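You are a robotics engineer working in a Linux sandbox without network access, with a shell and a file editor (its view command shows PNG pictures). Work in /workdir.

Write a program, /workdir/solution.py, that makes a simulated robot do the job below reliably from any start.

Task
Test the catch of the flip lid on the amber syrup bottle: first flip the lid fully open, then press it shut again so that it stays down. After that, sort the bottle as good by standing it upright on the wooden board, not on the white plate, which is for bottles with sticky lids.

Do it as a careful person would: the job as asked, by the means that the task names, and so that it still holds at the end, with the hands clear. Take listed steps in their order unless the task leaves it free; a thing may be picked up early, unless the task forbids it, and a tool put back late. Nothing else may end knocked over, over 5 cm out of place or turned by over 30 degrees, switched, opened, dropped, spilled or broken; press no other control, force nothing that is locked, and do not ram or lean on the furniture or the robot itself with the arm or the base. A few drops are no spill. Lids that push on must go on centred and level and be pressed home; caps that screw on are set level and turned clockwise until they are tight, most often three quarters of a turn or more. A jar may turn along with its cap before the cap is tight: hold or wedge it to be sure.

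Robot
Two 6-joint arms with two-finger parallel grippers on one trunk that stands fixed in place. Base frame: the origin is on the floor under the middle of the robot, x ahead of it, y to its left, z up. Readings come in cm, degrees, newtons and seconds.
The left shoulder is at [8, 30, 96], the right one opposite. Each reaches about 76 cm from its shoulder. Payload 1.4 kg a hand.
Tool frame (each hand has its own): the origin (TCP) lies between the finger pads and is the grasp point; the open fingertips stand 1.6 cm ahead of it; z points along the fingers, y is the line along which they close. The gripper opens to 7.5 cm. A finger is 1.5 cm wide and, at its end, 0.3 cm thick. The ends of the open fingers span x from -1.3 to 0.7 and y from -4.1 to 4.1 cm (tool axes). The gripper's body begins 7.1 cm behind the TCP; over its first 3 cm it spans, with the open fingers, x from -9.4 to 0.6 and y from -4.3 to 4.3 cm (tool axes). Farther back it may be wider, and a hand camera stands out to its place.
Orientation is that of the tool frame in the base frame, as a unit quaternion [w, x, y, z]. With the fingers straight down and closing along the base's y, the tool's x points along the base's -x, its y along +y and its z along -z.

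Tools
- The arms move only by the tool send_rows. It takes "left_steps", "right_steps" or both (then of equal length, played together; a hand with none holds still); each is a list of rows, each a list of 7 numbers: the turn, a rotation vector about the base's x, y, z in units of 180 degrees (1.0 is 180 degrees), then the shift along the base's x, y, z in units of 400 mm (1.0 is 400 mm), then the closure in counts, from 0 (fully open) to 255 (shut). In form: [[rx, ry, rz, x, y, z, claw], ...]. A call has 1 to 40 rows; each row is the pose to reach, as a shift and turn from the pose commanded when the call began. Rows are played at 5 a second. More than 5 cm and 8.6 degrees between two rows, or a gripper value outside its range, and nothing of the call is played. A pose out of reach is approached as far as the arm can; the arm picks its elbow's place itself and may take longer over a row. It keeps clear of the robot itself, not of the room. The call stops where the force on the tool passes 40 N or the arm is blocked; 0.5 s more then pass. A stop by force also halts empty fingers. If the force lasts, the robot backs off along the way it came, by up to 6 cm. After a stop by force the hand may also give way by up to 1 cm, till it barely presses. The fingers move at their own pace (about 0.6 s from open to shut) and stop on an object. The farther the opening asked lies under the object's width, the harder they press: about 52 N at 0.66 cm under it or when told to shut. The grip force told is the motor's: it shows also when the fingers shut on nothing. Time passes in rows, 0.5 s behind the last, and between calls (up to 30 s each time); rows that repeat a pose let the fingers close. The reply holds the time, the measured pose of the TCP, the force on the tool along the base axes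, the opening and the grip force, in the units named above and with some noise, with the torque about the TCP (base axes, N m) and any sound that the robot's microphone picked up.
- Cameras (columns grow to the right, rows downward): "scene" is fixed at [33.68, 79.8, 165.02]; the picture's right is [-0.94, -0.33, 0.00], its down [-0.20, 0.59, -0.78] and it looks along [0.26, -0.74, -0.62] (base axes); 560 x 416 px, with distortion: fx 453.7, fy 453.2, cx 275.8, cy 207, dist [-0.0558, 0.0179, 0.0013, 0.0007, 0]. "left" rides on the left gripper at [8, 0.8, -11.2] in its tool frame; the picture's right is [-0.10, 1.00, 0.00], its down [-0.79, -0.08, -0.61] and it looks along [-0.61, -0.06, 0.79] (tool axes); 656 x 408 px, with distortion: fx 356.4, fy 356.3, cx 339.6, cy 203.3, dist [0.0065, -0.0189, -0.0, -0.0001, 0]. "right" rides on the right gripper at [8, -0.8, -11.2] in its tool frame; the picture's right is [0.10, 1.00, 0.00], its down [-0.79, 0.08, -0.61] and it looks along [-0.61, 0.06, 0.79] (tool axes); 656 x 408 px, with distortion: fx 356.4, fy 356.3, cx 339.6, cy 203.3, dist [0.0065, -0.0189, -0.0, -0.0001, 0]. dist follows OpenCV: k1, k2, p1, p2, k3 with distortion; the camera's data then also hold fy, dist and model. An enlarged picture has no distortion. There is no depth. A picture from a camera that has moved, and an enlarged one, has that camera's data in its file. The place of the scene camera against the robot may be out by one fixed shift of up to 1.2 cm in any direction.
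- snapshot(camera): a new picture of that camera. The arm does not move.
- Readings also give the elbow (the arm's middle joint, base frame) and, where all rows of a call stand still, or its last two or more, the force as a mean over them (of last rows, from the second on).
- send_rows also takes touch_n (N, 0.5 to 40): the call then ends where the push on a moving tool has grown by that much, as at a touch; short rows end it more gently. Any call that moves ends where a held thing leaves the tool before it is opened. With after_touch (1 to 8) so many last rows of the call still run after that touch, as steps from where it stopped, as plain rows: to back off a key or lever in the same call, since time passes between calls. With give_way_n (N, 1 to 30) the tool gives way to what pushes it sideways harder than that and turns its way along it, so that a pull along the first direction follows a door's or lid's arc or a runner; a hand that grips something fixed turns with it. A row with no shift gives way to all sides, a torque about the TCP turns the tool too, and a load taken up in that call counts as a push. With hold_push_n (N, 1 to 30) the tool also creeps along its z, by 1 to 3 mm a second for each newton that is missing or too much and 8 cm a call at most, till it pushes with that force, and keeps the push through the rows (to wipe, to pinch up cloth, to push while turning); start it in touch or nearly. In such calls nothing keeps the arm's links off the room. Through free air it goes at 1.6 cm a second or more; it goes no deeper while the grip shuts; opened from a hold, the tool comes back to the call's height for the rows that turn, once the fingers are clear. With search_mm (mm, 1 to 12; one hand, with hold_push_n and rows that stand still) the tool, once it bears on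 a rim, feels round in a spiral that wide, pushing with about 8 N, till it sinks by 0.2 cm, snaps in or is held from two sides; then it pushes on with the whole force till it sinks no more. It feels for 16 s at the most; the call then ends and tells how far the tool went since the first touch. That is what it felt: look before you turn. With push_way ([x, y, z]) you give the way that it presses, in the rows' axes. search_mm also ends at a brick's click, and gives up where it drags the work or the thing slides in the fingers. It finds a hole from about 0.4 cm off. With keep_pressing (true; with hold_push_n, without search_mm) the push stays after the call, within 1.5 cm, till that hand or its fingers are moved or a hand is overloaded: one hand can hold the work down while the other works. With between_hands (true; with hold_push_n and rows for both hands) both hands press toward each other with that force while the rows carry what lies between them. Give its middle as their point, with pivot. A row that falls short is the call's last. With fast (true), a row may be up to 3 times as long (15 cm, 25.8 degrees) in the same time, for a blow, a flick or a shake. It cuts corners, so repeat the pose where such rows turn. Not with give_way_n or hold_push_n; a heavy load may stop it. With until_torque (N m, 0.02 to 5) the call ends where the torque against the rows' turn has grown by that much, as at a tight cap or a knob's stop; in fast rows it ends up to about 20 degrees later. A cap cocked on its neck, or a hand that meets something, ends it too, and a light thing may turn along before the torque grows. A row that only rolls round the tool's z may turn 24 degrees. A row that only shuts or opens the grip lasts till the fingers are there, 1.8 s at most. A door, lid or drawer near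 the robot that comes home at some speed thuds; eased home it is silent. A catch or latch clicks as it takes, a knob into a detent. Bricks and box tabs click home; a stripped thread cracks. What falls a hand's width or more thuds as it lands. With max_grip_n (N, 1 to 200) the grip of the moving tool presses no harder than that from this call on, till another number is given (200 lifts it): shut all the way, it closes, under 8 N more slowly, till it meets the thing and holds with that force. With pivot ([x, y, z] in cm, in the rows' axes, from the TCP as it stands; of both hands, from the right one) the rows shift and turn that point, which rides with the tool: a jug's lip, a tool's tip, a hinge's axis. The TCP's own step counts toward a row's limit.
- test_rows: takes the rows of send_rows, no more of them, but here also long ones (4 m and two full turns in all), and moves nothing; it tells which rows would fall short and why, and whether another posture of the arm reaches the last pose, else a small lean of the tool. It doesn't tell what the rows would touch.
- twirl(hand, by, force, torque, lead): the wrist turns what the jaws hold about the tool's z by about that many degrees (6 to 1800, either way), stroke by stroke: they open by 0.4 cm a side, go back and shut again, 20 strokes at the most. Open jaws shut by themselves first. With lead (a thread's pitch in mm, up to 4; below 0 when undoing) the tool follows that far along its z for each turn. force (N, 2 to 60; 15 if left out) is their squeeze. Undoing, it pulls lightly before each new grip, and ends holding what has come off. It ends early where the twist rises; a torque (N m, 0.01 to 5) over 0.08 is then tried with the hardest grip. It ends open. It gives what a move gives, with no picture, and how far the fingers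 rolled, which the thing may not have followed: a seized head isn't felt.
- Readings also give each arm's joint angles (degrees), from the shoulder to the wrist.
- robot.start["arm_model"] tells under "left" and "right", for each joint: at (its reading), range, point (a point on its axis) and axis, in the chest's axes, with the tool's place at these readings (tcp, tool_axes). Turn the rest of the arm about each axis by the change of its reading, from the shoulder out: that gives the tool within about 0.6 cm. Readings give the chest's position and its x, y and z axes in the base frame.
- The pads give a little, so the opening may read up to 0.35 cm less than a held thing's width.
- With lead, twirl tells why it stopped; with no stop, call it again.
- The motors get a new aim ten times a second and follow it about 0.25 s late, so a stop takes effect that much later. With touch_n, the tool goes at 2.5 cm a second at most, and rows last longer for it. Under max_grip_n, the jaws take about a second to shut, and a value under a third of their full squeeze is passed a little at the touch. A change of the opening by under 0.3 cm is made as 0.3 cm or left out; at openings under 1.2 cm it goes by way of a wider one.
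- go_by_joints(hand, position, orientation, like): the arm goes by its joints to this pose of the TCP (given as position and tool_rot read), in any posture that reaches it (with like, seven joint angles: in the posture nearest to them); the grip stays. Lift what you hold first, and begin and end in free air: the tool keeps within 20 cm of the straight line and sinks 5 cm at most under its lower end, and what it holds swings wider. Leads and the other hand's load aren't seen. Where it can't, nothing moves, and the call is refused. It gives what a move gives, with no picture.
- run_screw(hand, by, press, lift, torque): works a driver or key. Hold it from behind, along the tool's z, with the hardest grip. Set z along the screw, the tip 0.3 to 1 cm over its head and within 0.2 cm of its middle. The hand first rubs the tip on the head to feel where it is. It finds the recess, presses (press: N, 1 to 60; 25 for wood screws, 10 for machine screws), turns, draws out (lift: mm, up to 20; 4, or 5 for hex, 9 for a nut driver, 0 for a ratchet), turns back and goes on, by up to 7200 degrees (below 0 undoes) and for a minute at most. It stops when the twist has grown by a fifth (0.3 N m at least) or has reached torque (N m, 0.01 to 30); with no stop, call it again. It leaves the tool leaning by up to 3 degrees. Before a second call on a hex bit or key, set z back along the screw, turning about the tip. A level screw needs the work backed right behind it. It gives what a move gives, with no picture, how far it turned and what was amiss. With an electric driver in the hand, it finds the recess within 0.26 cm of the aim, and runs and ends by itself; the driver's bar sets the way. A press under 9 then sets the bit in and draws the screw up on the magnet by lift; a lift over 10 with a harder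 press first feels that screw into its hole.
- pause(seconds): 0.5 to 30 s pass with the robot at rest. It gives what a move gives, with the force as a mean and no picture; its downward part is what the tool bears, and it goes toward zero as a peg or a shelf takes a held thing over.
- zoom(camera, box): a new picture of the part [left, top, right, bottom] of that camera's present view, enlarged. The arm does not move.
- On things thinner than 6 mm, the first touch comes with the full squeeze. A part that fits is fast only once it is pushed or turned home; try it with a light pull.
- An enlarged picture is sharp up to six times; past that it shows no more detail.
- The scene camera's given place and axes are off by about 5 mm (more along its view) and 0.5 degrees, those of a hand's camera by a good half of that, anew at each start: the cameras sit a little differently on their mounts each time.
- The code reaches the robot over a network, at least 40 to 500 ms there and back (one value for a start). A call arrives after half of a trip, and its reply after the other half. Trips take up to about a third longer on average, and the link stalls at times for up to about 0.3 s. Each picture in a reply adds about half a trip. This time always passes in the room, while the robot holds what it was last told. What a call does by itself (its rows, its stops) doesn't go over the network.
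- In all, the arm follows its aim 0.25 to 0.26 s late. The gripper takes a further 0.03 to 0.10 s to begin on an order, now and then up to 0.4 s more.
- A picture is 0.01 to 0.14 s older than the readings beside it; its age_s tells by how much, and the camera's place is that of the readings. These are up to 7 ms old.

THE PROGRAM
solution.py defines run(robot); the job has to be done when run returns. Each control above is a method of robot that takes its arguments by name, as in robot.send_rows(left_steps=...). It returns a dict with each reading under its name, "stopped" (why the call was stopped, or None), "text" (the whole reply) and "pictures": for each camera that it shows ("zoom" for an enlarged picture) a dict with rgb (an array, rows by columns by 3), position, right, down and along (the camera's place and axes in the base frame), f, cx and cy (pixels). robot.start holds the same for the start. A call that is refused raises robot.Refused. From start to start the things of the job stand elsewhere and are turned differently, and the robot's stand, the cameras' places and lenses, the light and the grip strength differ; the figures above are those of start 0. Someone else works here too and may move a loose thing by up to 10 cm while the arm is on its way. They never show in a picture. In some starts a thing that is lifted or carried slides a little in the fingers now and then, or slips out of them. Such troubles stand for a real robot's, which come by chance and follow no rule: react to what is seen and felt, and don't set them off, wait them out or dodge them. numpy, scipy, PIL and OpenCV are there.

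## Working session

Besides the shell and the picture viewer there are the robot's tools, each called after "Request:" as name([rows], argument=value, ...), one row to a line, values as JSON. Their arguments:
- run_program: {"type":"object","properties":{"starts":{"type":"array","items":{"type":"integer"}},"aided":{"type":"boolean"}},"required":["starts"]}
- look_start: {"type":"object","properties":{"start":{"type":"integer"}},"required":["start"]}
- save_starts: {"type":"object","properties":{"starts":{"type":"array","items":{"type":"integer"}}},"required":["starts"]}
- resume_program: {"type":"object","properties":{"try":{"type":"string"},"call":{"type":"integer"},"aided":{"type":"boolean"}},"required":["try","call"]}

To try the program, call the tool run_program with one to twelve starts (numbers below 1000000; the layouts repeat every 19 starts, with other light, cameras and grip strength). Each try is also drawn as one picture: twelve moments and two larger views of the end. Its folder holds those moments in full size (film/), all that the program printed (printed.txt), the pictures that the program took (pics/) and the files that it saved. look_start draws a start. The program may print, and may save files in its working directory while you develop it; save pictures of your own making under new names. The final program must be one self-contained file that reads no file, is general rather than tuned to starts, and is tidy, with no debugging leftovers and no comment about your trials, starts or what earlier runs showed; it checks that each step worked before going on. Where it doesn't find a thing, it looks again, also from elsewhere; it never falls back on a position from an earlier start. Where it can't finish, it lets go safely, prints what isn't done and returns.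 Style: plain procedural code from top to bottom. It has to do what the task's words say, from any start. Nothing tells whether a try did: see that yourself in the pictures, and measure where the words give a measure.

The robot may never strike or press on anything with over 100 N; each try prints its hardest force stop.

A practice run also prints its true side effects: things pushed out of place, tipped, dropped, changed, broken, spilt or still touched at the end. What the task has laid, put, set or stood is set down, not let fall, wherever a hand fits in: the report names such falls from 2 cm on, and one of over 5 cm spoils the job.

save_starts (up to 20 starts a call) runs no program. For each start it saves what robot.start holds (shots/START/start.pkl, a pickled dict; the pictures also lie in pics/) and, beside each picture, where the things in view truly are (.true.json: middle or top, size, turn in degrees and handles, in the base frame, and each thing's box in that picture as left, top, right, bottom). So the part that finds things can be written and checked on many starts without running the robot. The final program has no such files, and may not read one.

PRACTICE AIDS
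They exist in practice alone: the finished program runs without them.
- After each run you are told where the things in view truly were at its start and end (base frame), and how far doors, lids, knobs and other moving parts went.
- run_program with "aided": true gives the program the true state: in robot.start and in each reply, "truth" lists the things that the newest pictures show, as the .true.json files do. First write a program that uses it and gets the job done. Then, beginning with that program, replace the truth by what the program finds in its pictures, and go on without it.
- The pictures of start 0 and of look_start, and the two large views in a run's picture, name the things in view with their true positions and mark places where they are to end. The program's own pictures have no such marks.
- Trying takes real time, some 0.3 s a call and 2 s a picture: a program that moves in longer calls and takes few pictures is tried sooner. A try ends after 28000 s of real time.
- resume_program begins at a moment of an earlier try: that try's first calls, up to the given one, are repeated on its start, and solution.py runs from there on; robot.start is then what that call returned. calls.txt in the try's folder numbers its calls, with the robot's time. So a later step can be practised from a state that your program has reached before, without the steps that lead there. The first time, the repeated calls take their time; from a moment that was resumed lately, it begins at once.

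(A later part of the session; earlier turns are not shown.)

```bash
cd /workdir/dev; ls; wc -l p0_head.py p1_bottle.py p1b_flat.py p2_arm.py p3_task.py dbg.py; cat mk.sh; cat p0_head.py p2_arm.py
```

```text
b1.py
b2.py
b3.py
base.py
d1.py
dbg.py
ds.py
e1.py
e2.py
e3.py
e4.py
e5.py
e6.py
f1.py
f2.py
f3.py
f4.py
f5.py
final.py
fing.pkl
fing.py
h1.py
j1.py
j2.py
l1.py
lag.py
lib.py
m1.py
mk.sh
mont.py
old014
p0_head.py
p1_bottle.py
p1b_flat.py
p2_arm.py
p3_task.py
pl.py
pl2.py
r1.py
shape.pkl
shape.py
shape2.pkl
shape2.py
sl.py
sm.py
st1.py
t1.py
t2.py
unwrap.py
v2.py
vis0.py
vl2.py
vlog.py
ws.py
  127 p0_head.py
  261 p1_bottle.py
   53 p1b_flat.py
  237 p2_arm.py
  446 p3_task.py
   63 dbg.py
 1187 total
cd /workdir/dev
cat p0_head.py p1_bottle.py p1b_flat.py p2_arm.py p3_task.py > final.py
if [ "$1" = final ]; then cp final.py ../solution.py; else cat final.py dbg.py > ../solution.py; fi
import numpy as np
import cv2
from scipy.ndimage import map_coordinates
from scipy.optimize import least_squares
from scipy.spatial.transform import Rotation

UP = np.array([0.0, 0.0, 1.0])
COUNTER_Z = 89.0
BOARD_HALVES, BOARD_HEIGHT, PLATE_RADIUS = np.array([15.0, 10.0]), 2.2, 10.0
CELL = 0.5
GRID = np.stack(np.meshgrid(np.arange(15, 105, CELL), np.arange(-70, 70, CELL), indexing="ij"), -1)
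STIFFNESS = np.array([8000.0, 8000.0, 8000.0, 8000.0, 1000.0, 1000.0, 1000.0])  # of the joints, N cm per radian

# The bottle in its own axes (cm): origin under its middle, x along the hinge, the tab toward -y.
# Rows of the profiles: height, half width, half depth, squareness of the cross-section.
BODY_PROFILE = [[0, 2.9, 1.55, 2.55], [0, 3.28, 1.95, 2.55], [0.12, 3.44, 2.15, 2.55], [0.4, 3.58, 2.27, 2.55],
                [10.1, 3.6, 2.28, 2.55], [10.6, 3.53, 2.21, 2.55], [11.2, 3.36, 2.06, 2.65], [12, 2.97, 1.8, 2.65],
                [13, 2.47, 1.74, 2.45], [14, 1.97, 1.76, 2.25], [14.6, 1.67, 1.64, 2], [15.38, 1.53, 1.53, 2],
                [15.4, 1.8, 1.8, 2], [15.45, 1.84, 1.84, 2], [16.6, 1.84, 1.84, 2], [16.62, 1.7, 1.7, 2]]
LID_PROFILE = [[16.66, 1.5, 1.5, 2], [16.66, 1.78, 1.78, 2], [16.7, 1.82, 1.82, 2], [17.45, 1.82, 1.82, 2],
               [17.56, 1.77, 1.77, 2], [17.6, 1.66, 1.66, 2], [17.6, 1.4, 1.4, 2]]
# White patches of the labels: side (-1 is the tab's), left, right, bottom, top.
LABELS = [(-1, -2.52, 2.52, 7.5, 9.1), (-1, -3.05, 3.05, 5.85, 6.65), (-1, 0.0, 3.05, 1.6, 2.2), (1, -2.72, 2.72, 2.05, 7.7)]
HINGE = np.array([0.0, 1.9, 16.7])
TAB = np.array([[x, y, z] for x in (-0.7, 0.7) for y in (-2.28, -1.7) for z in (16.87, 17.15)])
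WEIGHT = 3.4

SIDE = {"left": 1, "right": -1}
TRAVEL_Z, HOVER = COUNTER_Z + 24, 2.5
WORK_SPOT = np.array([47.0, -6.0])
# The ends of the shut fingers in tool axes: their middle, the corner of the straight side and of the sloped side.
TIP, STRAIGHT_CORNER, SLOPED_CORNER = (0, 0, 1.62), (0.6, 0, 1.62), (-0.7, 0, 1.62)
# Ways to grip the bottle: the fingers' heading in its axes and pitch, how high, how far short of its axis, the width there.
BODY_GRIPS = [{"heading": h, "pitch": 18, "height": 9.0, "short": 0.5, "width": 4.5} for h in (0, 180)]
STEADYING_GRIP = dict(BODY_GRIPS[0], pitch=15, height=9.2, short=2.0)
CAP_GRIPS = [{"heading": h + k, "pitch": 6, "height": 15.8, "short": 0.0, "width": 3.7}
             for h in (90, 270) for k in (0, -14, 14, -28, 28)]
# Where the right hand looks at the lid from: its fingertips' place and its heading, in the bottle's axes.
FAR, FRONT, BESIDE = ((2.5, -9, 16.5), 125), ((1, -4.5, 16.5), 125), ((6, -2, 18), 146)


# ---------------------------------------------------------------- geometry

def unit(v):
    v = np.asarray(v, float)
    return v / np.linalg.norm(v)


def spin(rotvec):
    return cv2.Rodrigues(np.asarray(rotvec, float))[0]


def rotvec(R):
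    return Rotation.from_matrix(R).as_rotvec()


def turn(axis, degrees):
    return spin(unit(axis) * np.radians(degrees))


def degrees_between(A, B):
    return np.degrees(np.linalg.norm(rotvec(A @ B.T)))


def swing(a, b):
    """The least turn that takes the direction a to the direction b."""
    axis = np.cross(unit(a), unit(b))
    return spin(axis * np.arccos(np.clip(unit(a) @ unit(b), -1, 1)) / (np.linalg.norm(axis) + 1e-12))


def wrap(degrees):
    return (degrees + 180.0) % 360.0 - 180.0


def bearing(v):
    return np.degrees(np.arctan2(v[1], v[0]))


def level(heading):
    return np.array([np.cos(np.radians(heading)), np.sin(np.radians(heading)), 0.0])


def outward(hand, p):
    """The heading from a hand's shoulder to a place."""
    return bearing(p[:2] - np.array([6.0, 30.0 * SIDE[hand]]))


def tool_axes(heading, pitch, roll=0.0):
    """The tool's axes with the fingers along `heading` and `pitch` degrees below level."""
    return turn(UP, heading) @ turn([0, 1, 0], pitch - 90) @ np.diag([-1.0, 1.0, -1.0]) @ turn(UP, roll)


def pose_at(bottle, point, heading, pitch, roll=0.0, part=(0, 0, 0)):
    """The tool's pose that puts its `part` at `point`; the point and the heading are in the bottle's axes."""
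    R = bottle["R"] @ tool_axes(heading, pitch, roll)
    return bottle["p"] + bottle["R"] @ point - R @ part, R


def upright(xy, z, yaw):
    return {"p": np.r_[xy, z], "R": turn(UP, yaw)}


def yaw_of(bottle):
    return bearing(bottle["R"][:, 0])


def project(pic, points):
    d = np.asarray(points, float) - pic["position"]
    depth = np.maximum(d @ pic["along"], 1.0)
    x, y = np.clip(d @ pic["right"] / depth, -1.5, 1.5), np.clip(d @ pic["down"] / depth, -1.5, 1.5)
    if "dist" in pic:
        k1, k2, p1, p2, k3 = pic["dist"]
        r2 = x * x + y * y
        s = 1 + r2 * (k1 + r2 * (k2 + r2 * k3))
        x, y = x * s + 2 * p1 * x * y + p2 * (r2 + 2 * x * x), y * s + p1 * (r2 + 2 * y * y) + 2 * p2 * x * y
    return np.stack([pic["f"] * x + pic["cx"], pic.get("fy", pic["f"]) * y + pic["cy"]], -1)


def ray(pic, pixel):
    K = np.array([[pic["f"], 0, pic["cx"]], [0, pic.get("fy", pic["f"]), pic["cy"]], [0, 0, 1.0]])
    x, y = cv2.undistortPoints(np.array([[pixel]], float), K, np.array(pic.get("dist", np.zeros(5)), float)).ravel()
    return unit(pic["along"] + x * pic["right"] + y * pic["down"])


def sample(image, pixels, outside=np.nan):
    return map_coordinates(image, [pixels[..., 1], pixels[..., 0]], order=1, cval=outside)


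# ---------------------------------------------------------------- the arms

class Trouble(Exception):
    """A step did not work out."""


def read_pose(reply, hand):
    w, x, y, z = reply[hand + "_tool_rot"]
    return np.array(reply[hand + "_position"], float), Rotation.from_quat([x, y, z, w]).as_matrix()


def forward(job, hand, angles):
    """The tool's pose and the joints' places at these joint angles."""
    model = job["robot"].start["arm_model"][hand]
    R, t, joints = np.eye(3), np.array(job["robot"].start["chest position"], float), []
    for point, axis, at, angle in zip(np.array(model["point"]), np.array(model["axis"]), model["at"], angles):
        joints.append((R @ point + t, R @ axis))
        step = spin(axis * np.radians(angle - at))
        t, R = t + R @ (point - step @ point), R @ step
    return R @ model["tcp"] + t, R @ np.array(model["tool_axes"]).T, np.array(joints)


def solve(job, hand, p, R):
    """The joint angles for this pose of the tool, or None."""
    angles = np.array([-SIDE[hand] * outward(hand, p), 15, 0, 90, 20, 90, 0])
    for _ in range(30):
        q, S, joints = forward(job, hand, angles)
        miss = np.r_[p - q, 20 * rotvec(R @ S.T)]
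        if np.linalg.norm(miss) < 0.05:
            return angles
        J = np.radians(np.hstack([np.cross(joints[:, 1], q - joints[:, 0]), 20 * joints[:, 1]]).T)
        change = J.T @ np.linalg.solve(J @ J.T + 1e-4 * np.eye(6), miss)
        angles = angles + change * min(1, 25 / np.abs(change).max())
    return None


def slack(job, hand, pose):
    """By how many degrees the joints stay inside their ranges, and the elbow bent, at this pose."""
    angles = solve(job, hand, *pose)
    if angles is None:
        return -99.0
    low, high = np.array(job["robot"].start["arm_model"][hand]["range"]).T
    return min(np.minimum(angles - low, high - angles)[high > low].min(), angles[3] - 20)


def tool_pose(job, hand):
    """The tool's pose as read, with the lean put right that its camera has shown."""
    p, R = read_pose(job["reply"], hand)
    return p, job["lean"][hand] @ R


def aim_for(job, hand, pose, force=None, part=(0, 0, 0)):
    """Where to aim the springy joints so that the tool stands at `pose` while its `part` presses with `force`."""
    p, R = pose[0], job["lean"][hand].T @ pose[1]
    if force is not None:
        angles = solve(job, hand, p, R)
        if angles is None:
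            raise Trouble(f"the {hand} arm cannot reach so far")
        q, S, joints = forward(job, hand, angles)
        torques = np.cross(joints[:, 1], q + S @ part - joints[:, 0]) @ force
        bent_q, bent_S, _ = forward(job, hand, angles + np.degrees(torques / STIFFNESS))
        p, R = p + bent_q - q, bent_S @ S.T @ R
    shift, twist = job["trim"][hand]
    return p + shift, twist @ R


def raised(pose, height):
    return pose[0] + height * UP, pose[1]


def blend(a, b, share):
    return a[0] + share * (b[0] - a[0]), spin(share * rotvec(b[1] @ a[1].T)) @ a[1]


def steps_between(a, b, step, turn_step):
    return int(np.ceil(max(np.linalg.norm(b[0] - a[0]) / step, degrees_between(a[1], b[1]) / turn_step, 0.5)))


def drive(job, legs, step=3.0, turn_step=7.0, **options):
    """Leads the aims in straight lines through the legs; each leg holds an aim for one hand or for both."""
    rows, here = [], job["aim"]
    for leg in legs:
        n = max(steps_between(here[hand], leg[hand], step, turn_step) for hand in leg)
        rows += [{hand: blend(here[hand], leg[hand], k / n) for hand in leg} for k in range(1, n + 1)]
        here = leg
    for first in range(0, len(rows), 40):
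        part, steps = rows[first:first + 40], {}
        for hand in here:
            p, R = job["aim"][hand]
            steps[hand + "_steps"] = [[*(rotvec(row[hand][1] @ R.T) / np.pi).tolist(), *((row[hand][0] - p) / 40).tolist(),
                                       job["claw"][hand]] for row in part]
        job["reply"] = reply = job["robot"].send_rows(**steps, **options)
        job["aim"].update(part[-1])
        job["clicked"] |= "click" in reply["text"]
        if reply["stopped"]:
            job["aim"] = {hand: read_pose(reply, hand) for hand in SIDE}
            raise Trouble(reply["stopped"])
        if "out of reach" in reply["text"]:
            job["aim"].update({hand: read_pose(reply, hand) for hand in here})
            raise Trouble("a pose is out of reach")


def move(job, hand, poses, force=None, part=(0, 0, 0), **options):
    drive(job, [{hand: aim_for(job, hand, pose, force, part)} for pose in poses], **options)


def settle(job, hand, pose, within=0.15, **options):
    """Goes to a pose in free air, and trims the aim until the soft joints have really brought the tool there."""
    for _ in range(4):
        move(job, hand, [pose], **options)
        p, R = tool_pose(job, hand)
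        miss, twist_miss = pose[0] - p, rotvec(pose[1] @ R.T)
        if np.linalg.norm(miss) < within and np.degrees(np.linalg.norm(twist_miss)) < 8 * within:
            return
        shift, twist = job["trim"][hand]
        if np.linalg.norm(shift + miss) > 2.2:
            raise Trouble(f"something holds the {hand} hand back")
        job["trim"][hand] = shift + 0.8 * miss, spin(0.8 * twist_miss) @ twist


def set_gap(job, hand, gap):
    job["claw"][hand] = int(np.clip(255 * (1 - gap / 7.5), 0, 255))
    drive(job, [{hand: job["aim"][hand]}] * 2, max_grip_n=45)


def open_fingers(job, hand):
    if job["claw"][hand]:
        set_gap(job, hand, 7.5)


def travel(job, hand, pose):
    """Goes to a pose through free air, turning the joints evenly, so that none of them meets its end on the way."""
    start, end = np.array(job["reply"][hand + "_joint angles"]), solve(job, hand, *pose)
    way = [] if end is None else [forward(job, hand, start + k / 4 * (end - start))[:2] for k in (1, 2, 3)]
    drive(job, [{hand: aim} for aim in way + [pose]], step=3.5, turn_step=8)


def aloft(hand, pose):
    """A pose above this one from which the hand can travel over everything on the counter."""
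    straight, base = outward(hand, pose[0]), np.array([6.0, 30.0 * SIDE[hand], TRAVEL_Z])
    p = base + min(np.linalg.norm((pose[0] - base)[:2]), 46) * level(straight)
    return p, tool_axes(straight + 0.4 * wrap(bearing(pose[1][:, 2]) - straight), 42)


def park(job, hand, inward=0.0):
    """Takes a hand that is in free air to its side, from where its camera overlooks the counter."""
    job["trim"][hand], job["lean"][hand] = (np.zeros(3), np.eye(3)), np.eye(3)
    pose = np.array([28, SIDE[hand] * (30 - inward), COUNTER_Z + 21]), tool_axes(-SIDE[hand] * (20 + inward / 4), 58)
    if np.linalg.norm(pose[0] - job["aim"][hand][0]) > 1:
        travel(job, hand, pose)


# ---------------------------------------------------------------- the hands' cameras

def finger_outline():
    """Points of the open fingers' outline in tool axes, and the direction in which it runs on from each."""
    outer = [(0.6, y, z) for z, y in ((1.5, 4.04), (1, 4.14), (0.5, 4.23), (0, 4.32), (-0.5, 4.4), (-1, 4.5), (-1.5, 4.68), (-2, 4.89))]
    inner = [(-0.7 - 0.87 * (1.6 - z), 3.79 + max(0, -0.055 * z), z) for z in np.arange(1.5, -2.1, -0.5)]
    points = np.array(outer + inner + [(0.2, 3.76, 1.6), (-0.3, 3.76, 1.6)] + [(0.55, y, 1.63) for y in (3.84, 3.87, 3.9)])
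    ways = np.array([(0, -0.25, 1)] * 8 + [(-0.87, 0, -1)] * 8 + [(-1, 0, 0)] * 2 + [(0, -1, 0)] * 3)
    return np.vstack([points, points * [1, -1, 1]]), np.vstack([ways, ways * [-1, 1, -1]])


def mount_error(pic, p, R):
    """How far the camera sits off its given place, in tool axes, judged by where it shows the open fingers."""
    points, ways = finger_outline()
    along = project(pic, (points + 0.02 * ways) @ R.T + p) - project(pic, points @ R.T + p)
    out = along[:, ::-1] * [-1, 1] / np.linalg.norm(along, axis=1, keepdims=True)
    grey = cv2.GaussianBlur(pic["rgb"].mean(-1).astype(np.float32), (0, 0), 0.8)
    best = np.zeros(3)
    for span, step, side in ((1.05, 0.07, 2.5), (0.15, 0.015, 1.2)):
        line = np.arange(-span, span + 1e-6, step)
        shifts = best + np.stack(np.meshgrid(line, line, line), -1).reshape(-1, 3)
        pixels = project(pic, (points - shifts[:, None]) @ R.T + p)
        contrast = sample(grey, pixels + side * out, 0.0) - sample(grey, pixels - side * out, 0.0)
        best = shifts[np.argmax(np.tanh(contrast / 80).mean(1))]
    return best


def picture(job, camera):
    pic = prepare(job["robot"].snapshot(camera=camera)["pictures"][camera])
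    if camera in SIDE:
        tcp, R = read_pose(job["reply"], camera)
        pic["position"] = pic["position"] + R @ job["mount"][camera]
        pic = turned(pic, job["lean"][camera], tcp)
    return pic


def turned(pic, R, pivot):
    """The same picture, taken to come from a camera that is turned by R about `pivot`."""
    return dict(pic, position=pivot + R @ (pic["position"] - pivot), **{way: R @ pic[way] for way in ("right", "down", "along")})


def levelled(pic, fit, foot):
    """The picture with its camera so placed that the bottle in it stands upright at `foot`."""
    pic = turned(pic, swing(fit["R"][:, 2], UP), fit["p"])
    return dict(pic, position=pic["position"] + foot - fit["p"])


def righted(job, hand, pic, fit):
    """Learns from the upright bottle how the hand truly leans, and returns the bottle with that put right."""
    tcp, lean = read_pose(job["reply"], hand)[0], swing(fit["R"][:, 2], UP)
    job["lean"][hand] = lean @ job["lean"][hand]
    return dict(fit, p=tcp + lean @ (fit["p"] - tcp), R=lean @ fit["R"], lid=lid_angle(pic, fit["p"], fit["R"]))


def near(bottle, degrees, cm):
    """Expects the bottle about as it was last known."""
    def prior(p, R):
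        return np.r_[np.degrees(rotvec(R @ bottle["R"].T)) / degrees, (p - bottle["p"] + 12 * (R - bottle["R"])[:, 2]) / cm]
    return prior


def look(job, hand, bottle):
    """Measures the standing bottle with a hand's camera from where all of it shows."""
    pic = picture(job, hand)
    prior = standing(read_pose(job["reply"], hand)[0], bottle["p"][2], 4.0, 1.0)
    fit = fit_bottle(pic, bottle["p"], bottle["R"], job["lid"], (4, 1.1, 0.5, 0.2), prior)
    if not sound(fit):
        fit = search_bottle(pic, job["lid"], prior)
    if not sound(fit) or np.degrees(np.arccos(fit["R"][2, 2])) > 10:
        raise Trouble("the bottle is not standing where it was")
    return righted(job, hand, pic, fit)


def fit_near(job, pic, bottle, reach, prior):
    """The bottle in a picture that may hide a part of it, if it is within `reach` of where it is expected."""
    fit = fit_bottle(pic, bottle["p"], bottle["R"], job["lid"], (reach, 1.1, 0.5, 0.2), prior)
    return fit if fit and fit["score"] > 0.5 and fit["edges"] > 0.42 else None


def look_close(job, hand, bottle, reach, degrees, cm):
    """Measures the standing bottle from near by; None if the picture does not show it there."""
    pic = picture(job, hand)
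    fit = fit_near(job, pic, bottle, reach, near(bottle, degrees, cm))
    return fit and righted(job, hand, pic, fit)
```

```bash
cd /workdir/dev; cat p3_task.py
```

```text
# ---------------------------------------------------------------- overlooking the counter

def overlook(job, camera):
    """The standing bottle, the board and the plate, as far as one camera shows them."""
    pic = picture(job, camera)
    eye = pic["position"]
    fit = search_bottle(pic, job["lid"], standing(eye, COUNTER_Z + 0.5, 4.0 if camera in SIDE else 0.7, 1.5))
    if sound(fit):
        xy = (eye + swing(fit["R"][:, 2], UP) @ (fit["p"] - eye))[:2] if camera in SIDE else fit["p"][:2]
        bottle = upright(xy, ground(job, xy), yaw_of(fit))
        pic = levelled(pic, fit, bottle["p"]) if camera in SIDE else pic
    elif camera in SIDE:
        return {}
    view = top_view(pic)
    return {"bottle": bottle if sound(fit) else None, "board": find_flat(view, "board"), "plate": find_flat(view, "plate")}


def survey(job):
    """Finds the bottle, the board and the plate: with the scene camera, else with the hands', also from other places."""
    found = {}
    for inward in (0, -12, 14):
        for hand in SIDE:
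            park(job, hand, inward)
        for camera in ("scene", "left", "right"):
            for name, thing in overlook(job, camera).items():
                if thing and (name not in found or found[name].get("shown", 1) < 0.55 < thing.get("shown", 0)):
                    found[name] = thing
            if len(found) == 3 and found["board"]["shown"] > 0.55:
                break
        if "bottle" in found and "board" in found:
            job["board"], job["plate"] = found["board"], found.get("plate", job["plate"])
            xy = found["bottle"]["p"][:2]
            return upright(xy, ground(job, xy), yaw_of(found["bottle"]))
    raise Trouble("the board is not to be seen" if "bottle" in found else "the bottle is not to be seen standing")


def ground(job, xy):
    return COUNTER_Z + BOARD_HEIGHT * bool(job["board"] and outside(job["board"], xy) < -1)


def clearance(job, xy):
    return np.min([outside(flat, xy) for flat in (job["board"], job["plate"]) if flat], axis=0)


def work_spot(job):
    """A place on the bare counter where both hands can work on the bottle."""
    x, y = np.moveaxis(GRID, -1, 0)
    spots = GRID[(x >= min(max(46, job["edge"] + 9), 52)) & (x <= 53) & (y <= 4) & (np.hypot(x - 6, y - 30) < 62)]
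    return spots[np.argmin(np.maximum(11 - clearance(job, spots), 0) ** 2 + np.linalg.norm(spots - WORK_SPOT, axis=1))]


def work_yaw(xy):
    """The bottle's yaw at which the left hand can hold it while the right one gets at its lid."""
    return (outward("left", xy) + outward("right", xy)) / 2 - 73


def ready_for_test(job, bottle):
    xy = bottle["p"][:2]
    return (np.linalg.norm(xy - work_spot(job)) < 5 and clearance(job, xy) > 4.5
            and abs(wrap(yaw_of(bottle) - work_yaw(xy))) < 9 and ease(job, "left", bottle, STEADYING_GRIP) > 8)


def check_way(job, way):
    """Makes sure that neither the board nor the plate has come to lie on these places."""
    view = top_view(picture(job, "scene"))
    for flat in (find_flat(view, "board"), find_flat(view, "plate")):
        if flat and np.any(outside(flat, way) < np.minimum(5, clearance(job, way) - 4)):
            raise Trouble(f"the {flat['name']} lies in the way now")


def board_beside(job, camera, bottle):
    """Finds the board in a picture that is first brought in line with the bottle's known place."""
    pic = picture(job, camera)
    fit = fit_near(job, pic, bottle, 7, near(bottle, 3.0, 4.0))
    return fit and find_flat(top_view(levelled(pic, fit, bottle["p"])), "board")


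def watch_board(job, bottle):
    """Looks at the board around the bottle with the right hand's camera, else with the scene camera."""
    base = np.array([6.0, -30.0, COUNTER_Z + 25])
    heading = bearing(bottle["p"] - base)
    move(job, "right", [(base + 33 * level(heading), tool_axes(heading, 58))])
    return board_beside(job, "right", bottle) or board_beside(job, "scene", bottle)


# ---------------------------------------------------------------- moving the bottle

def grip_poses(bottle, grip):
    """The hand's poses for a first look at the bottle, for a close look, and for gripping it."""
    heading, height = grip["heading"], grip["height"]
    return [pose_at(bottle, z * UP - back * level(heading), heading, pitch)
            for back, z, pitch in ((15, 13, 42), (7.5, height + 0.3, grip["pitch"]), (grip["short"], height, grip["pitch"]))]


def ease(job, hand, bottle, grip):
    """The least slack of the joints in taking or leaving the bottle with this grip; reaching across counts against it."""
    view, close, hold = grip_poses(bottle, grip)
    least = 3 * (SIDE[hand] * view[0][1] + 16)
    for pose in (hold, raised(hold, 5), close, view, aloft(hand, view)):
        if least > 0:
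            least = min(least, slack(job, hand, pose))
    return least


def plan_shift(job, bottle, xy):
    """The hand, the grip and the bottle's pose at `xy` with which it is turned as nearly as can be for the test."""
    plans = []
    for hand in SIDE:
        for grip in BODY_GRIPS + [grip for grip in CAP_GRIPS if job["lid"] is not None or grip["heading"] < 180]:
            taking = ease(job, hand, bottle, grip)
            for off in sorted(range(-180, 180, 10), key=abs) if taking > 4 else ():
                goal = upright(xy, COUNTER_Z, work_yaw(xy) + off)
                if abs(wrap(yaw_of(goal) + grip["heading"] - outward(hand, xy))) < 70 and ease(job, hand, goal, grip) > 14:
                    cost = (off != 0) * (30 + max(abs(off), 50) / 2) + 3 * max(20 - taking, 0)
                    cost += (grip in CAP_GRIPS) * (8 + abs(grip["heading"] % 180 - 90) / 10) + 10 * job["tried"].count((hand, grip))
                    plans.append((cost, hand, grip, goal))
                    break
    if not plans:
        raise Trouble("neither hand can grip the bottle where it stands")
    return min(plans, key=lambda plan: plan[0])[1:]


def sight(job, hand, bottle, grip):
    """Takes the first look at the bottle that is to be gripped."""
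    seen = look(job, hand, bottle)
    there = upright(seen["p"][:2], ground(job, seen["p"][:2]), yaw_of(seen))
    if np.linalg.norm(there["p"] - bottle["p"]) > 6 or degrees_between(there["R"], bottle["R"]) > 20 or ease(job, hand, there, grip) < 2:
        job["bottle"] = there
        raise Trouble("the bottle stands elsewhere now")
    return seen


def take(job, hand, bottle, grip):
    """Grips the standing bottle and returns where it is."""
    view = grip_poses(bottle, grip)[0]
    move(job, hand, [aloft(hand, view), view])
    seen = sight(job, hand, bottle, grip)
    for second_time in (False, True):
        settle(job, hand, grip_poses(seen, grip)[1], within=0.3, step=2.0)
        closer = look_close(job, hand, seen, 1.6, (0.4, 0.4, 1.5), 0.7)
        if closer or second_time:
            break
        move(job, hand, [grip_poses(seen, grip)[0]])
        seen = sight(job, hand, bottle, grip)
    seen = closer or seen
    settle(job, hand, grip_poses(seen, grip)[2], within=0.25, step=1.0)
    set_gap(job, hand, 0)
    job["gap"] = job["reply"][hand + "_finger_gap"]
    if not -0.6 < job["gap"] - grip["width"] < 0.8:
        raise Trouble("the fingers have missed the bottle")
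    return seen


def hold_up(job, hand, pose):
    """Raises the bottle to this pose of the hand, with brief extra pulls against the joints' friction."""
    for extra in (1.2, 1.9, 2.6, 3.3, 4.0, 4.0):
        if job["reply"][hand + "_finger_gap"] < job["gap"] - 0.18:
            raise Trouble("the bottle has slid in the fingers")
        if tool_pose(job, hand)[0][2] > pose[0][2] - 0.6:
            return
        drive(job, [{hand: aim_for(job, hand, pose, (WEIGHT + more) * UP)} for more in (extra, extra, extra, 0)], step=0.9)
    raise Trouble("the bottle does not come up")


def carry(job, hand, start, goal):
    """Lifts the bottle to one pose of the hand and carries it to another, keeping the sagging arm to its way."""
    hold_up(job, hand, start)
    n = steps_between(start, goal, 5, 30)
    for k in range(1, n + 1):
        pose = blend(start, goal, k / n)
        move(job, hand, [pose], WEIGHT * UP, step=1.3, turn_step=5)
        miss, (shift, twist) = pose[0] - tool_pose(job, hand)[0], job["trim"][hand]
        if np.linalg.norm(miss[:2]) > 2.2:
            raise Trouble("the bottle is caught on something")
        job["trim"][hand] = np.clip(shift + 0.4 * miss, -0.8, 0.8), twist
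        hold_up(job, hand, raised(pose, -1.0 if k == n else 0.0))


def set_down(job, hand, pose):
    """Lowers the bottle until it stands."""
    drive(job, [{hand: aim_for(job, hand, pose, force * UP)} for force in (WEIGHT, 0.0, -1.5)], step=0.6)


def let_go(job, hand):
    """Takes the load off the arm and opens the fingers gently."""
    move(job, hand, [tool_pose(job, hand)], step=1.0)
    set_gap(job, hand, job["reply"][hand + "_finger_gap"] + 0.7)
    set_gap(job, hand, 7.5)


def draw_back(job, hand):
    """Takes fingers that point at the bottle from the side straight back from it."""
    p, R = tool_pose(job, hand)
    back = p - 7 * level(bearing(R[:, 2])) + 1.5 * UP, R
    if R[2, 2] > -0.5 and (abs(R[2, 1]) < 0.5 or slack(job, hand, back) > 5):
        move(job, hand, [back], step=1.5)


def rise(job, hand):
    p, R = tool_pose(job, hand)
    if R[2, 2] > -0.75:
        travel(job, hand, aloft(hand, (p - 4 * level(bearing(R[:, 2])), R)))


def shift_bottle(job, bottle):
    """Stands the bottle on the work spot, turned so that the hands can get at its lid, or more nearly so."""
    hand, grip, goal = plan_shift(job, bottle, work_spot(job))
    job["tried"].append((hand, grip))
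    seen = take(job, hand, bottle, grip)
    way = np.linspace(bottle["p"][:2], goal["p"][:2], 12)
    check_way(job, way)
    height = HOVER + BOARD_HEIGHT * (clearance(job, way).min() < 6.5)
    goal = upright(goal["p"][:2], COUNTER_Z + seen["p"][2] - bottle["p"][2], yaw_of(goal) + np.clip(wrap(yaw_of(seen) - yaw_of(bottle)), -6, 6))
    start, end = grip_poses(seen, grip)[2], grip_poses(goal, grip)[2]
    carry(job, hand, raised(start, COUNTER_Z + height - bottle["p"][2]), raised(end, height))
    set_down(job, hand, end)
    let_go(job, hand)
    draw_back(job, hand)
    rise(job, hand)
    job["tried"].clear()


# ---------------------------------------------------------------- the lid

def hold_down(job, newtons):
    """The left hand's aim with which it presses the bottle onto the counter."""
    return aim_for(job, "left", job["hold"], -newtons * UP)


def look_at_lid(job, bottle, view, reach=1.5):
    """Measures the held bottle and its lid with the right hand's camera."""
    open_fingers(job, "right")
    poses = [pose_at(bottle, view[0], view[1] - less, 0, 90, SLOPED_CORNER) for less in (0, 4, 8)]
    settle(job, "right", max(poses, key=lambda pose: min(slack(job, "right", pose), 7)), within=0.25, step=2.0)
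    seen = look_close(job, "right", bottle, reach, 3.0, reach)
    if not seen:
        raise Trouble("the bottle is not to be seen in the left hand")
    return seen


def pop_lid(job, bottle):
    """Sets the shut fingertips against the collar, under the tab, and lifts harder each time until the catch gives."""
    set_gap(job, "right", 0)
    settle(job, "right", pose_at(bottle, (0, -2.7, 15.85), 125, 0, 90, SLOPED_CORNER), within=0.12, step=1.0)
    inward = 3 * bottle["R"][:, 1]
    touch, under = (pose_at(bottle, (0, -1.84, z), 125, 0, 90, SLOPED_CORNER) for z in (15.85, 16.55))
    move(job, "right", [touch, touch], inward, SLOPED_CORNER, step=0.5)
    job["lid"] = None

    def lifting(newtons):
        return {"left": hold_down(job, newtons + 2), "right": aim_for(job, "right", under, inward + newtons * UP, SLOPED_CORNER)}

    drive(job, [lifting(4)], step=0.7)
    for newtons in (7, 9, 11, 13, 15.5, 18, 21, 24, 27):
        if tool_pose(job, "right")[0][2] > under[0][2] + 2:
            break
        drive(job, [lifting(newtons), lifting(newtons), lifting(4)], step=1.5)
    drive(job, [{"left": hold_down(job, 6), "right": aim_for(job, "right", pose_at(bottle, (1, -5, 20.5), 125, 5, 90, TIP))}], step=1.5)


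def swing_open(job, bottle):
    """Follows the lid round its hinge with the fingertips and presses it against its stop."""
    set_gap(job, "right", 0)
    front, *arc, stop = (pose_at(bottle, (0, y, z), 122, 15, 90, TIP) for y, z in
                         ((-3.3, 17.9), (-1.8, 17.9), (-0.6, 18.7), (0.9, 19.4), (2.5, 19.6), (3.9, 19.3), (4.7, 18.4)))
    settle(job, "right", front, step=1.5)
    move(job, "right", arc + [stop], step=0.5)
    move(job, "right", [stop, stop], -2 * UP, TIP, step=0.5)
    move(job, "right", [pose_at(bottle, point, 135, 10, 90, TIP) for point in ((0.8, 4.7, 21), (6, 0, 21))], step=1.5)


def swing_shut(job, bottle):
    """Reaches under the open lid from the side, sweeps it over with the fingers' straight edge and lays it down."""
    set_gap(job, "right", 0)
    side, *arc, down = (pose_at(bottle, point, 145, 10, 90, STRAIGHT_CORNER) for point in
                        ((4.8, 3, 15), (-0.3, 6.1, 15), (-0.3, 6.1, 17), (-0.5, 5.5, 18.6), (-0.8, 4, 19.1), (-0.9, -0.3, 19.1), (-0.9, -0.6, 18)))
    settle(job, "right", side, within=0.2, step=1.5)
    move(job, "right", arc, step=0.6)
    move(job, "right", [down], -2 * UP, STRAIGHT_CORNER, step=0.6)


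def press_shut(job, bottle):
    """Presses on the front of the lid, harder each time until the catch clicks."""
    over, on = (pose_at(bottle, (-1.1, -0.6, z), 130, 8, 90, STRAIGHT_CORNER) for z in (19.2, 17.9))
    settle(job, "right", over, within=0.25, step=1.0)

    def pressing(newtons):
        return {"right": aim_for(job, "right", on, -newtons * UP, (0, 0, 0.5))}

    drive(job, [pressing(3)], step=0.6)
    for newtons in (6, 9, 12, 15, 18, 22, 26, 30):
        if job["clicked"]:
            break
        drive(job, [pressing(newtons), pressing(newtons), pressing(3)], step=1.5)
    move(job, "right", [over, pose_at(bottle, (4, -4, 19.5), 135, 5, 90, TIP)], step=1.5)


def open_lid(job, bottle):
    """Flips the lid open, until a look from the side shows it at its stop."""
    bottle = look_at_lid(job, bottle, BESIDE)
    for _ in range(3):
        if bottle["lid"] < 14:
            bottle = look_at_lid(job, bottle, FRONT)
            pop_lid(job, bottle)
        bottle = look_at_lid(job, bottle, FRONT)
        swing_open(job, bottle)
        bottle = look_at_lid(job, bottle, BESIDE)
        if bottle["lid"] >= 140:
            job["opened"] = True
            return bottle
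    raise Trouble("the lid does not open fully")


def shut_lid(job, bottle):
    """Presses the open lid shut; it has to click and to stay down."""
    job["clicked"] = False
    swing_shut(job, bottle)
    press_shut(job, bottle)
    bottle = look_at_lid(job, bottle, BESIDE)
    if not job["clicked"] or bottle["lid"] > 12:
        raise Trouble("the lid does not stay shut")
    job["lid"], job["tested"] = 0.0, True
    move(job, "right", [pose_at(bottle, *FAR, 0, 90, SLOPED_CORNER)])


def test_lid(job, bottle):
    """With the left hand holding the bottle down, flips the lid fully open and presses it shut again."""
    bottle = take(job, "left", bottle, STEADYING_GRIP)
    job["hold"] = tool_pose(job, "left")
    drive(job, [{"left": hold_down(job, 6)}], step=0.7)
    bottle = look_at_lid(job, bottle, FAR, 4)
    shut_lid(job, open_lid(job, bottle))
    park(job, "right")
    let_go(job, "left")
    draw_back(job, "left")
    rise(job, "left")


# ---------------------------------------------------------------- the board

def place_on_board(job, grip, z):
    """How the bottle is to stand on the board: as near its middle as the left arm reaches with ease."""
    toward = level(outward("left", job["board"]["xy"]))[:2]
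    for short in np.arange(0, 12, 1.0):
        goal = upright(job["board"]["xy"] - short * toward, z, bearing(toward) - grip["heading"])
        if outside(job["board"], goal["p"][:2]) < -4.5 and ease(job, "left", goal, grip) > 12:
            return goal
    raise Trouble("the board is out of reach")


def stand_on_board(job, bottle, grip):
    """Carries the bottle over the middle of the board, sets it down, and sees whether it stands well."""
    seen = take(job, "left", bottle, grip)
    top = COUNTER_Z + BOARD_HEIGHT
    here = raised(grip_poses(seen, grip)[2], top + HOVER - bottle["p"][2])
    for _ in range(4):
        goal = place_on_board(job, grip, top + seen["p"][2] - bottle["p"][2])
        end = grip_poses(goal, grip)[2]
        carry(job, "left", here, raised(end, HOVER))
        here, last = raised(end, HOVER), job["board"]
        hanging = np.r_[goal["p"][:2], top] + tool_pose(job, "left")[0] - end[0]
        job["board"] = watch_board(job, dict(goal, p=hanging)) or last
        if np.linalg.norm(job["board"]["xy"] - last["xy"]) < 2.5:
            break
    set_down(job, "left", end)
    let_go(job, "left")
    draw_back(job, "left")
    move(job, "left", [grip_poses(goal, grip)[0]])
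    seen = look(job, "left", goal)
    rise(job, "left")
    park(job, "left")
    job["board"] = watch_board(job, dict(seen, p=np.r_[seen["p"][:2], top])) or job["board"]
    park(job, "right")
    job["sorted"] = outside(job["board"], seen["p"][:2]) < -4


# ---------------------------------------------------------------- the job

def begin(robot):
    """Notes what is known at the start, and raises the hands above the counter."""
    job = {"robot": robot, "reply": robot.start, "aim": {hand: read_pose(robot.start, hand) for hand in SIDE},
           "trim": {hand: (np.zeros(3), np.eye(3)) for hand in SIDE}, "lean": {hand: np.eye(3) for hand in SIDE},
           "claw": {hand: 0 for hand in SIDE}, "tried": [], "bottle": None, "board": None, "plate": None,
           "lid": 0.0, "opened": False, "clicked": False, "tested": False, "sorted": False}
    job["mount"] = {hand: mount_error(robot.start["pictures"][hand], *job["aim"][hand]) for hand in SIDE}
    job["edge"] = front_edge(top_view(robot.start["pictures"]["scene"]))
    drive(job, [{hand: (np.array([27, 30 * side, COUNTER_Z + 14]), tool_axes(0, 70)) for hand, side in SIDE.items()}])
    return job


def clear_of_edges(job, hand):
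    """Takes the held bottle to the nearest place that is wholly on the counter or wholly on the board."""
    p, R = tool_pose(job, hand)
    spots = GRID[(clearance(job, GRID) > 5) | (outside(job["board"], GRID) < -5)]
    spot = spots[np.argmin(np.linalg.norm(spots - p[:2], axis=1))]
    if np.linalg.norm(spot - p[:2]) > 1:
        move(job, hand, [(np.r_[spot, p[2]], R)], WEIGHT * UP, step=1.0)


def feel_down(job, hand):
    """Lets the held bottle sink until it stands."""
    for _ in range(4):
        pose = tool_pose(job, hand)
        move(job, hand, [pose], -1.5 * UP, step=0.6)
        if tool_pose(job, hand)[0][2] > pose[0][2] - 0.4:
            return


def back_off(job):
    """After a mishap: lets the bottle stand, and takes both hands away from it."""
    for hand in ("right", "left"):
        holding = job["claw"][hand] == 255 and job["reply"][hand + "_finger_gap"] > 2.7
        release = (clear_of_edges, feel_down, let_go, open_fingers) if holding else ()
        for step in release + (draw_back, rise, open_fingers, park):
            try:
                step(job, hand)
            except (Trouble, job["robot"].Refused) as trouble:
                print("While backing off:", trouble)


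def next_step(job):
    bottle = survey(job)
    bottle, job["bottle"] = job["bottle"] or bottle, None
    if not job["tested"] and ready_for_test(job, bottle):
        test_lid(job, bottle)
    elif job["tested"] and ease(job, "left", bottle, BODY_GRIPS[0]) > 10:
        stand_on_board(job, bottle, BODY_GRIPS[0])
    else:
        shift_bottle(job, bottle)


def run(robot):
    job = begin(robot)
    for _ in range(18):
        try:
            next_step(job)
        except (Trouble, robot.Refused) as trouble:
            print("Trying again:", trouble)
            back_off(job)
        if job["sorted"]:
            print("The lid was flipped open and pressed shut, and the bottle stands on the board.")
            return
    print("Not done:", ", ".join(text for key, text in (("opened", "opening the lid"), ("tested", "shutting the lid"),
                                                        ("sorted", "standing the bottle on the board")) if not job[key]))
```

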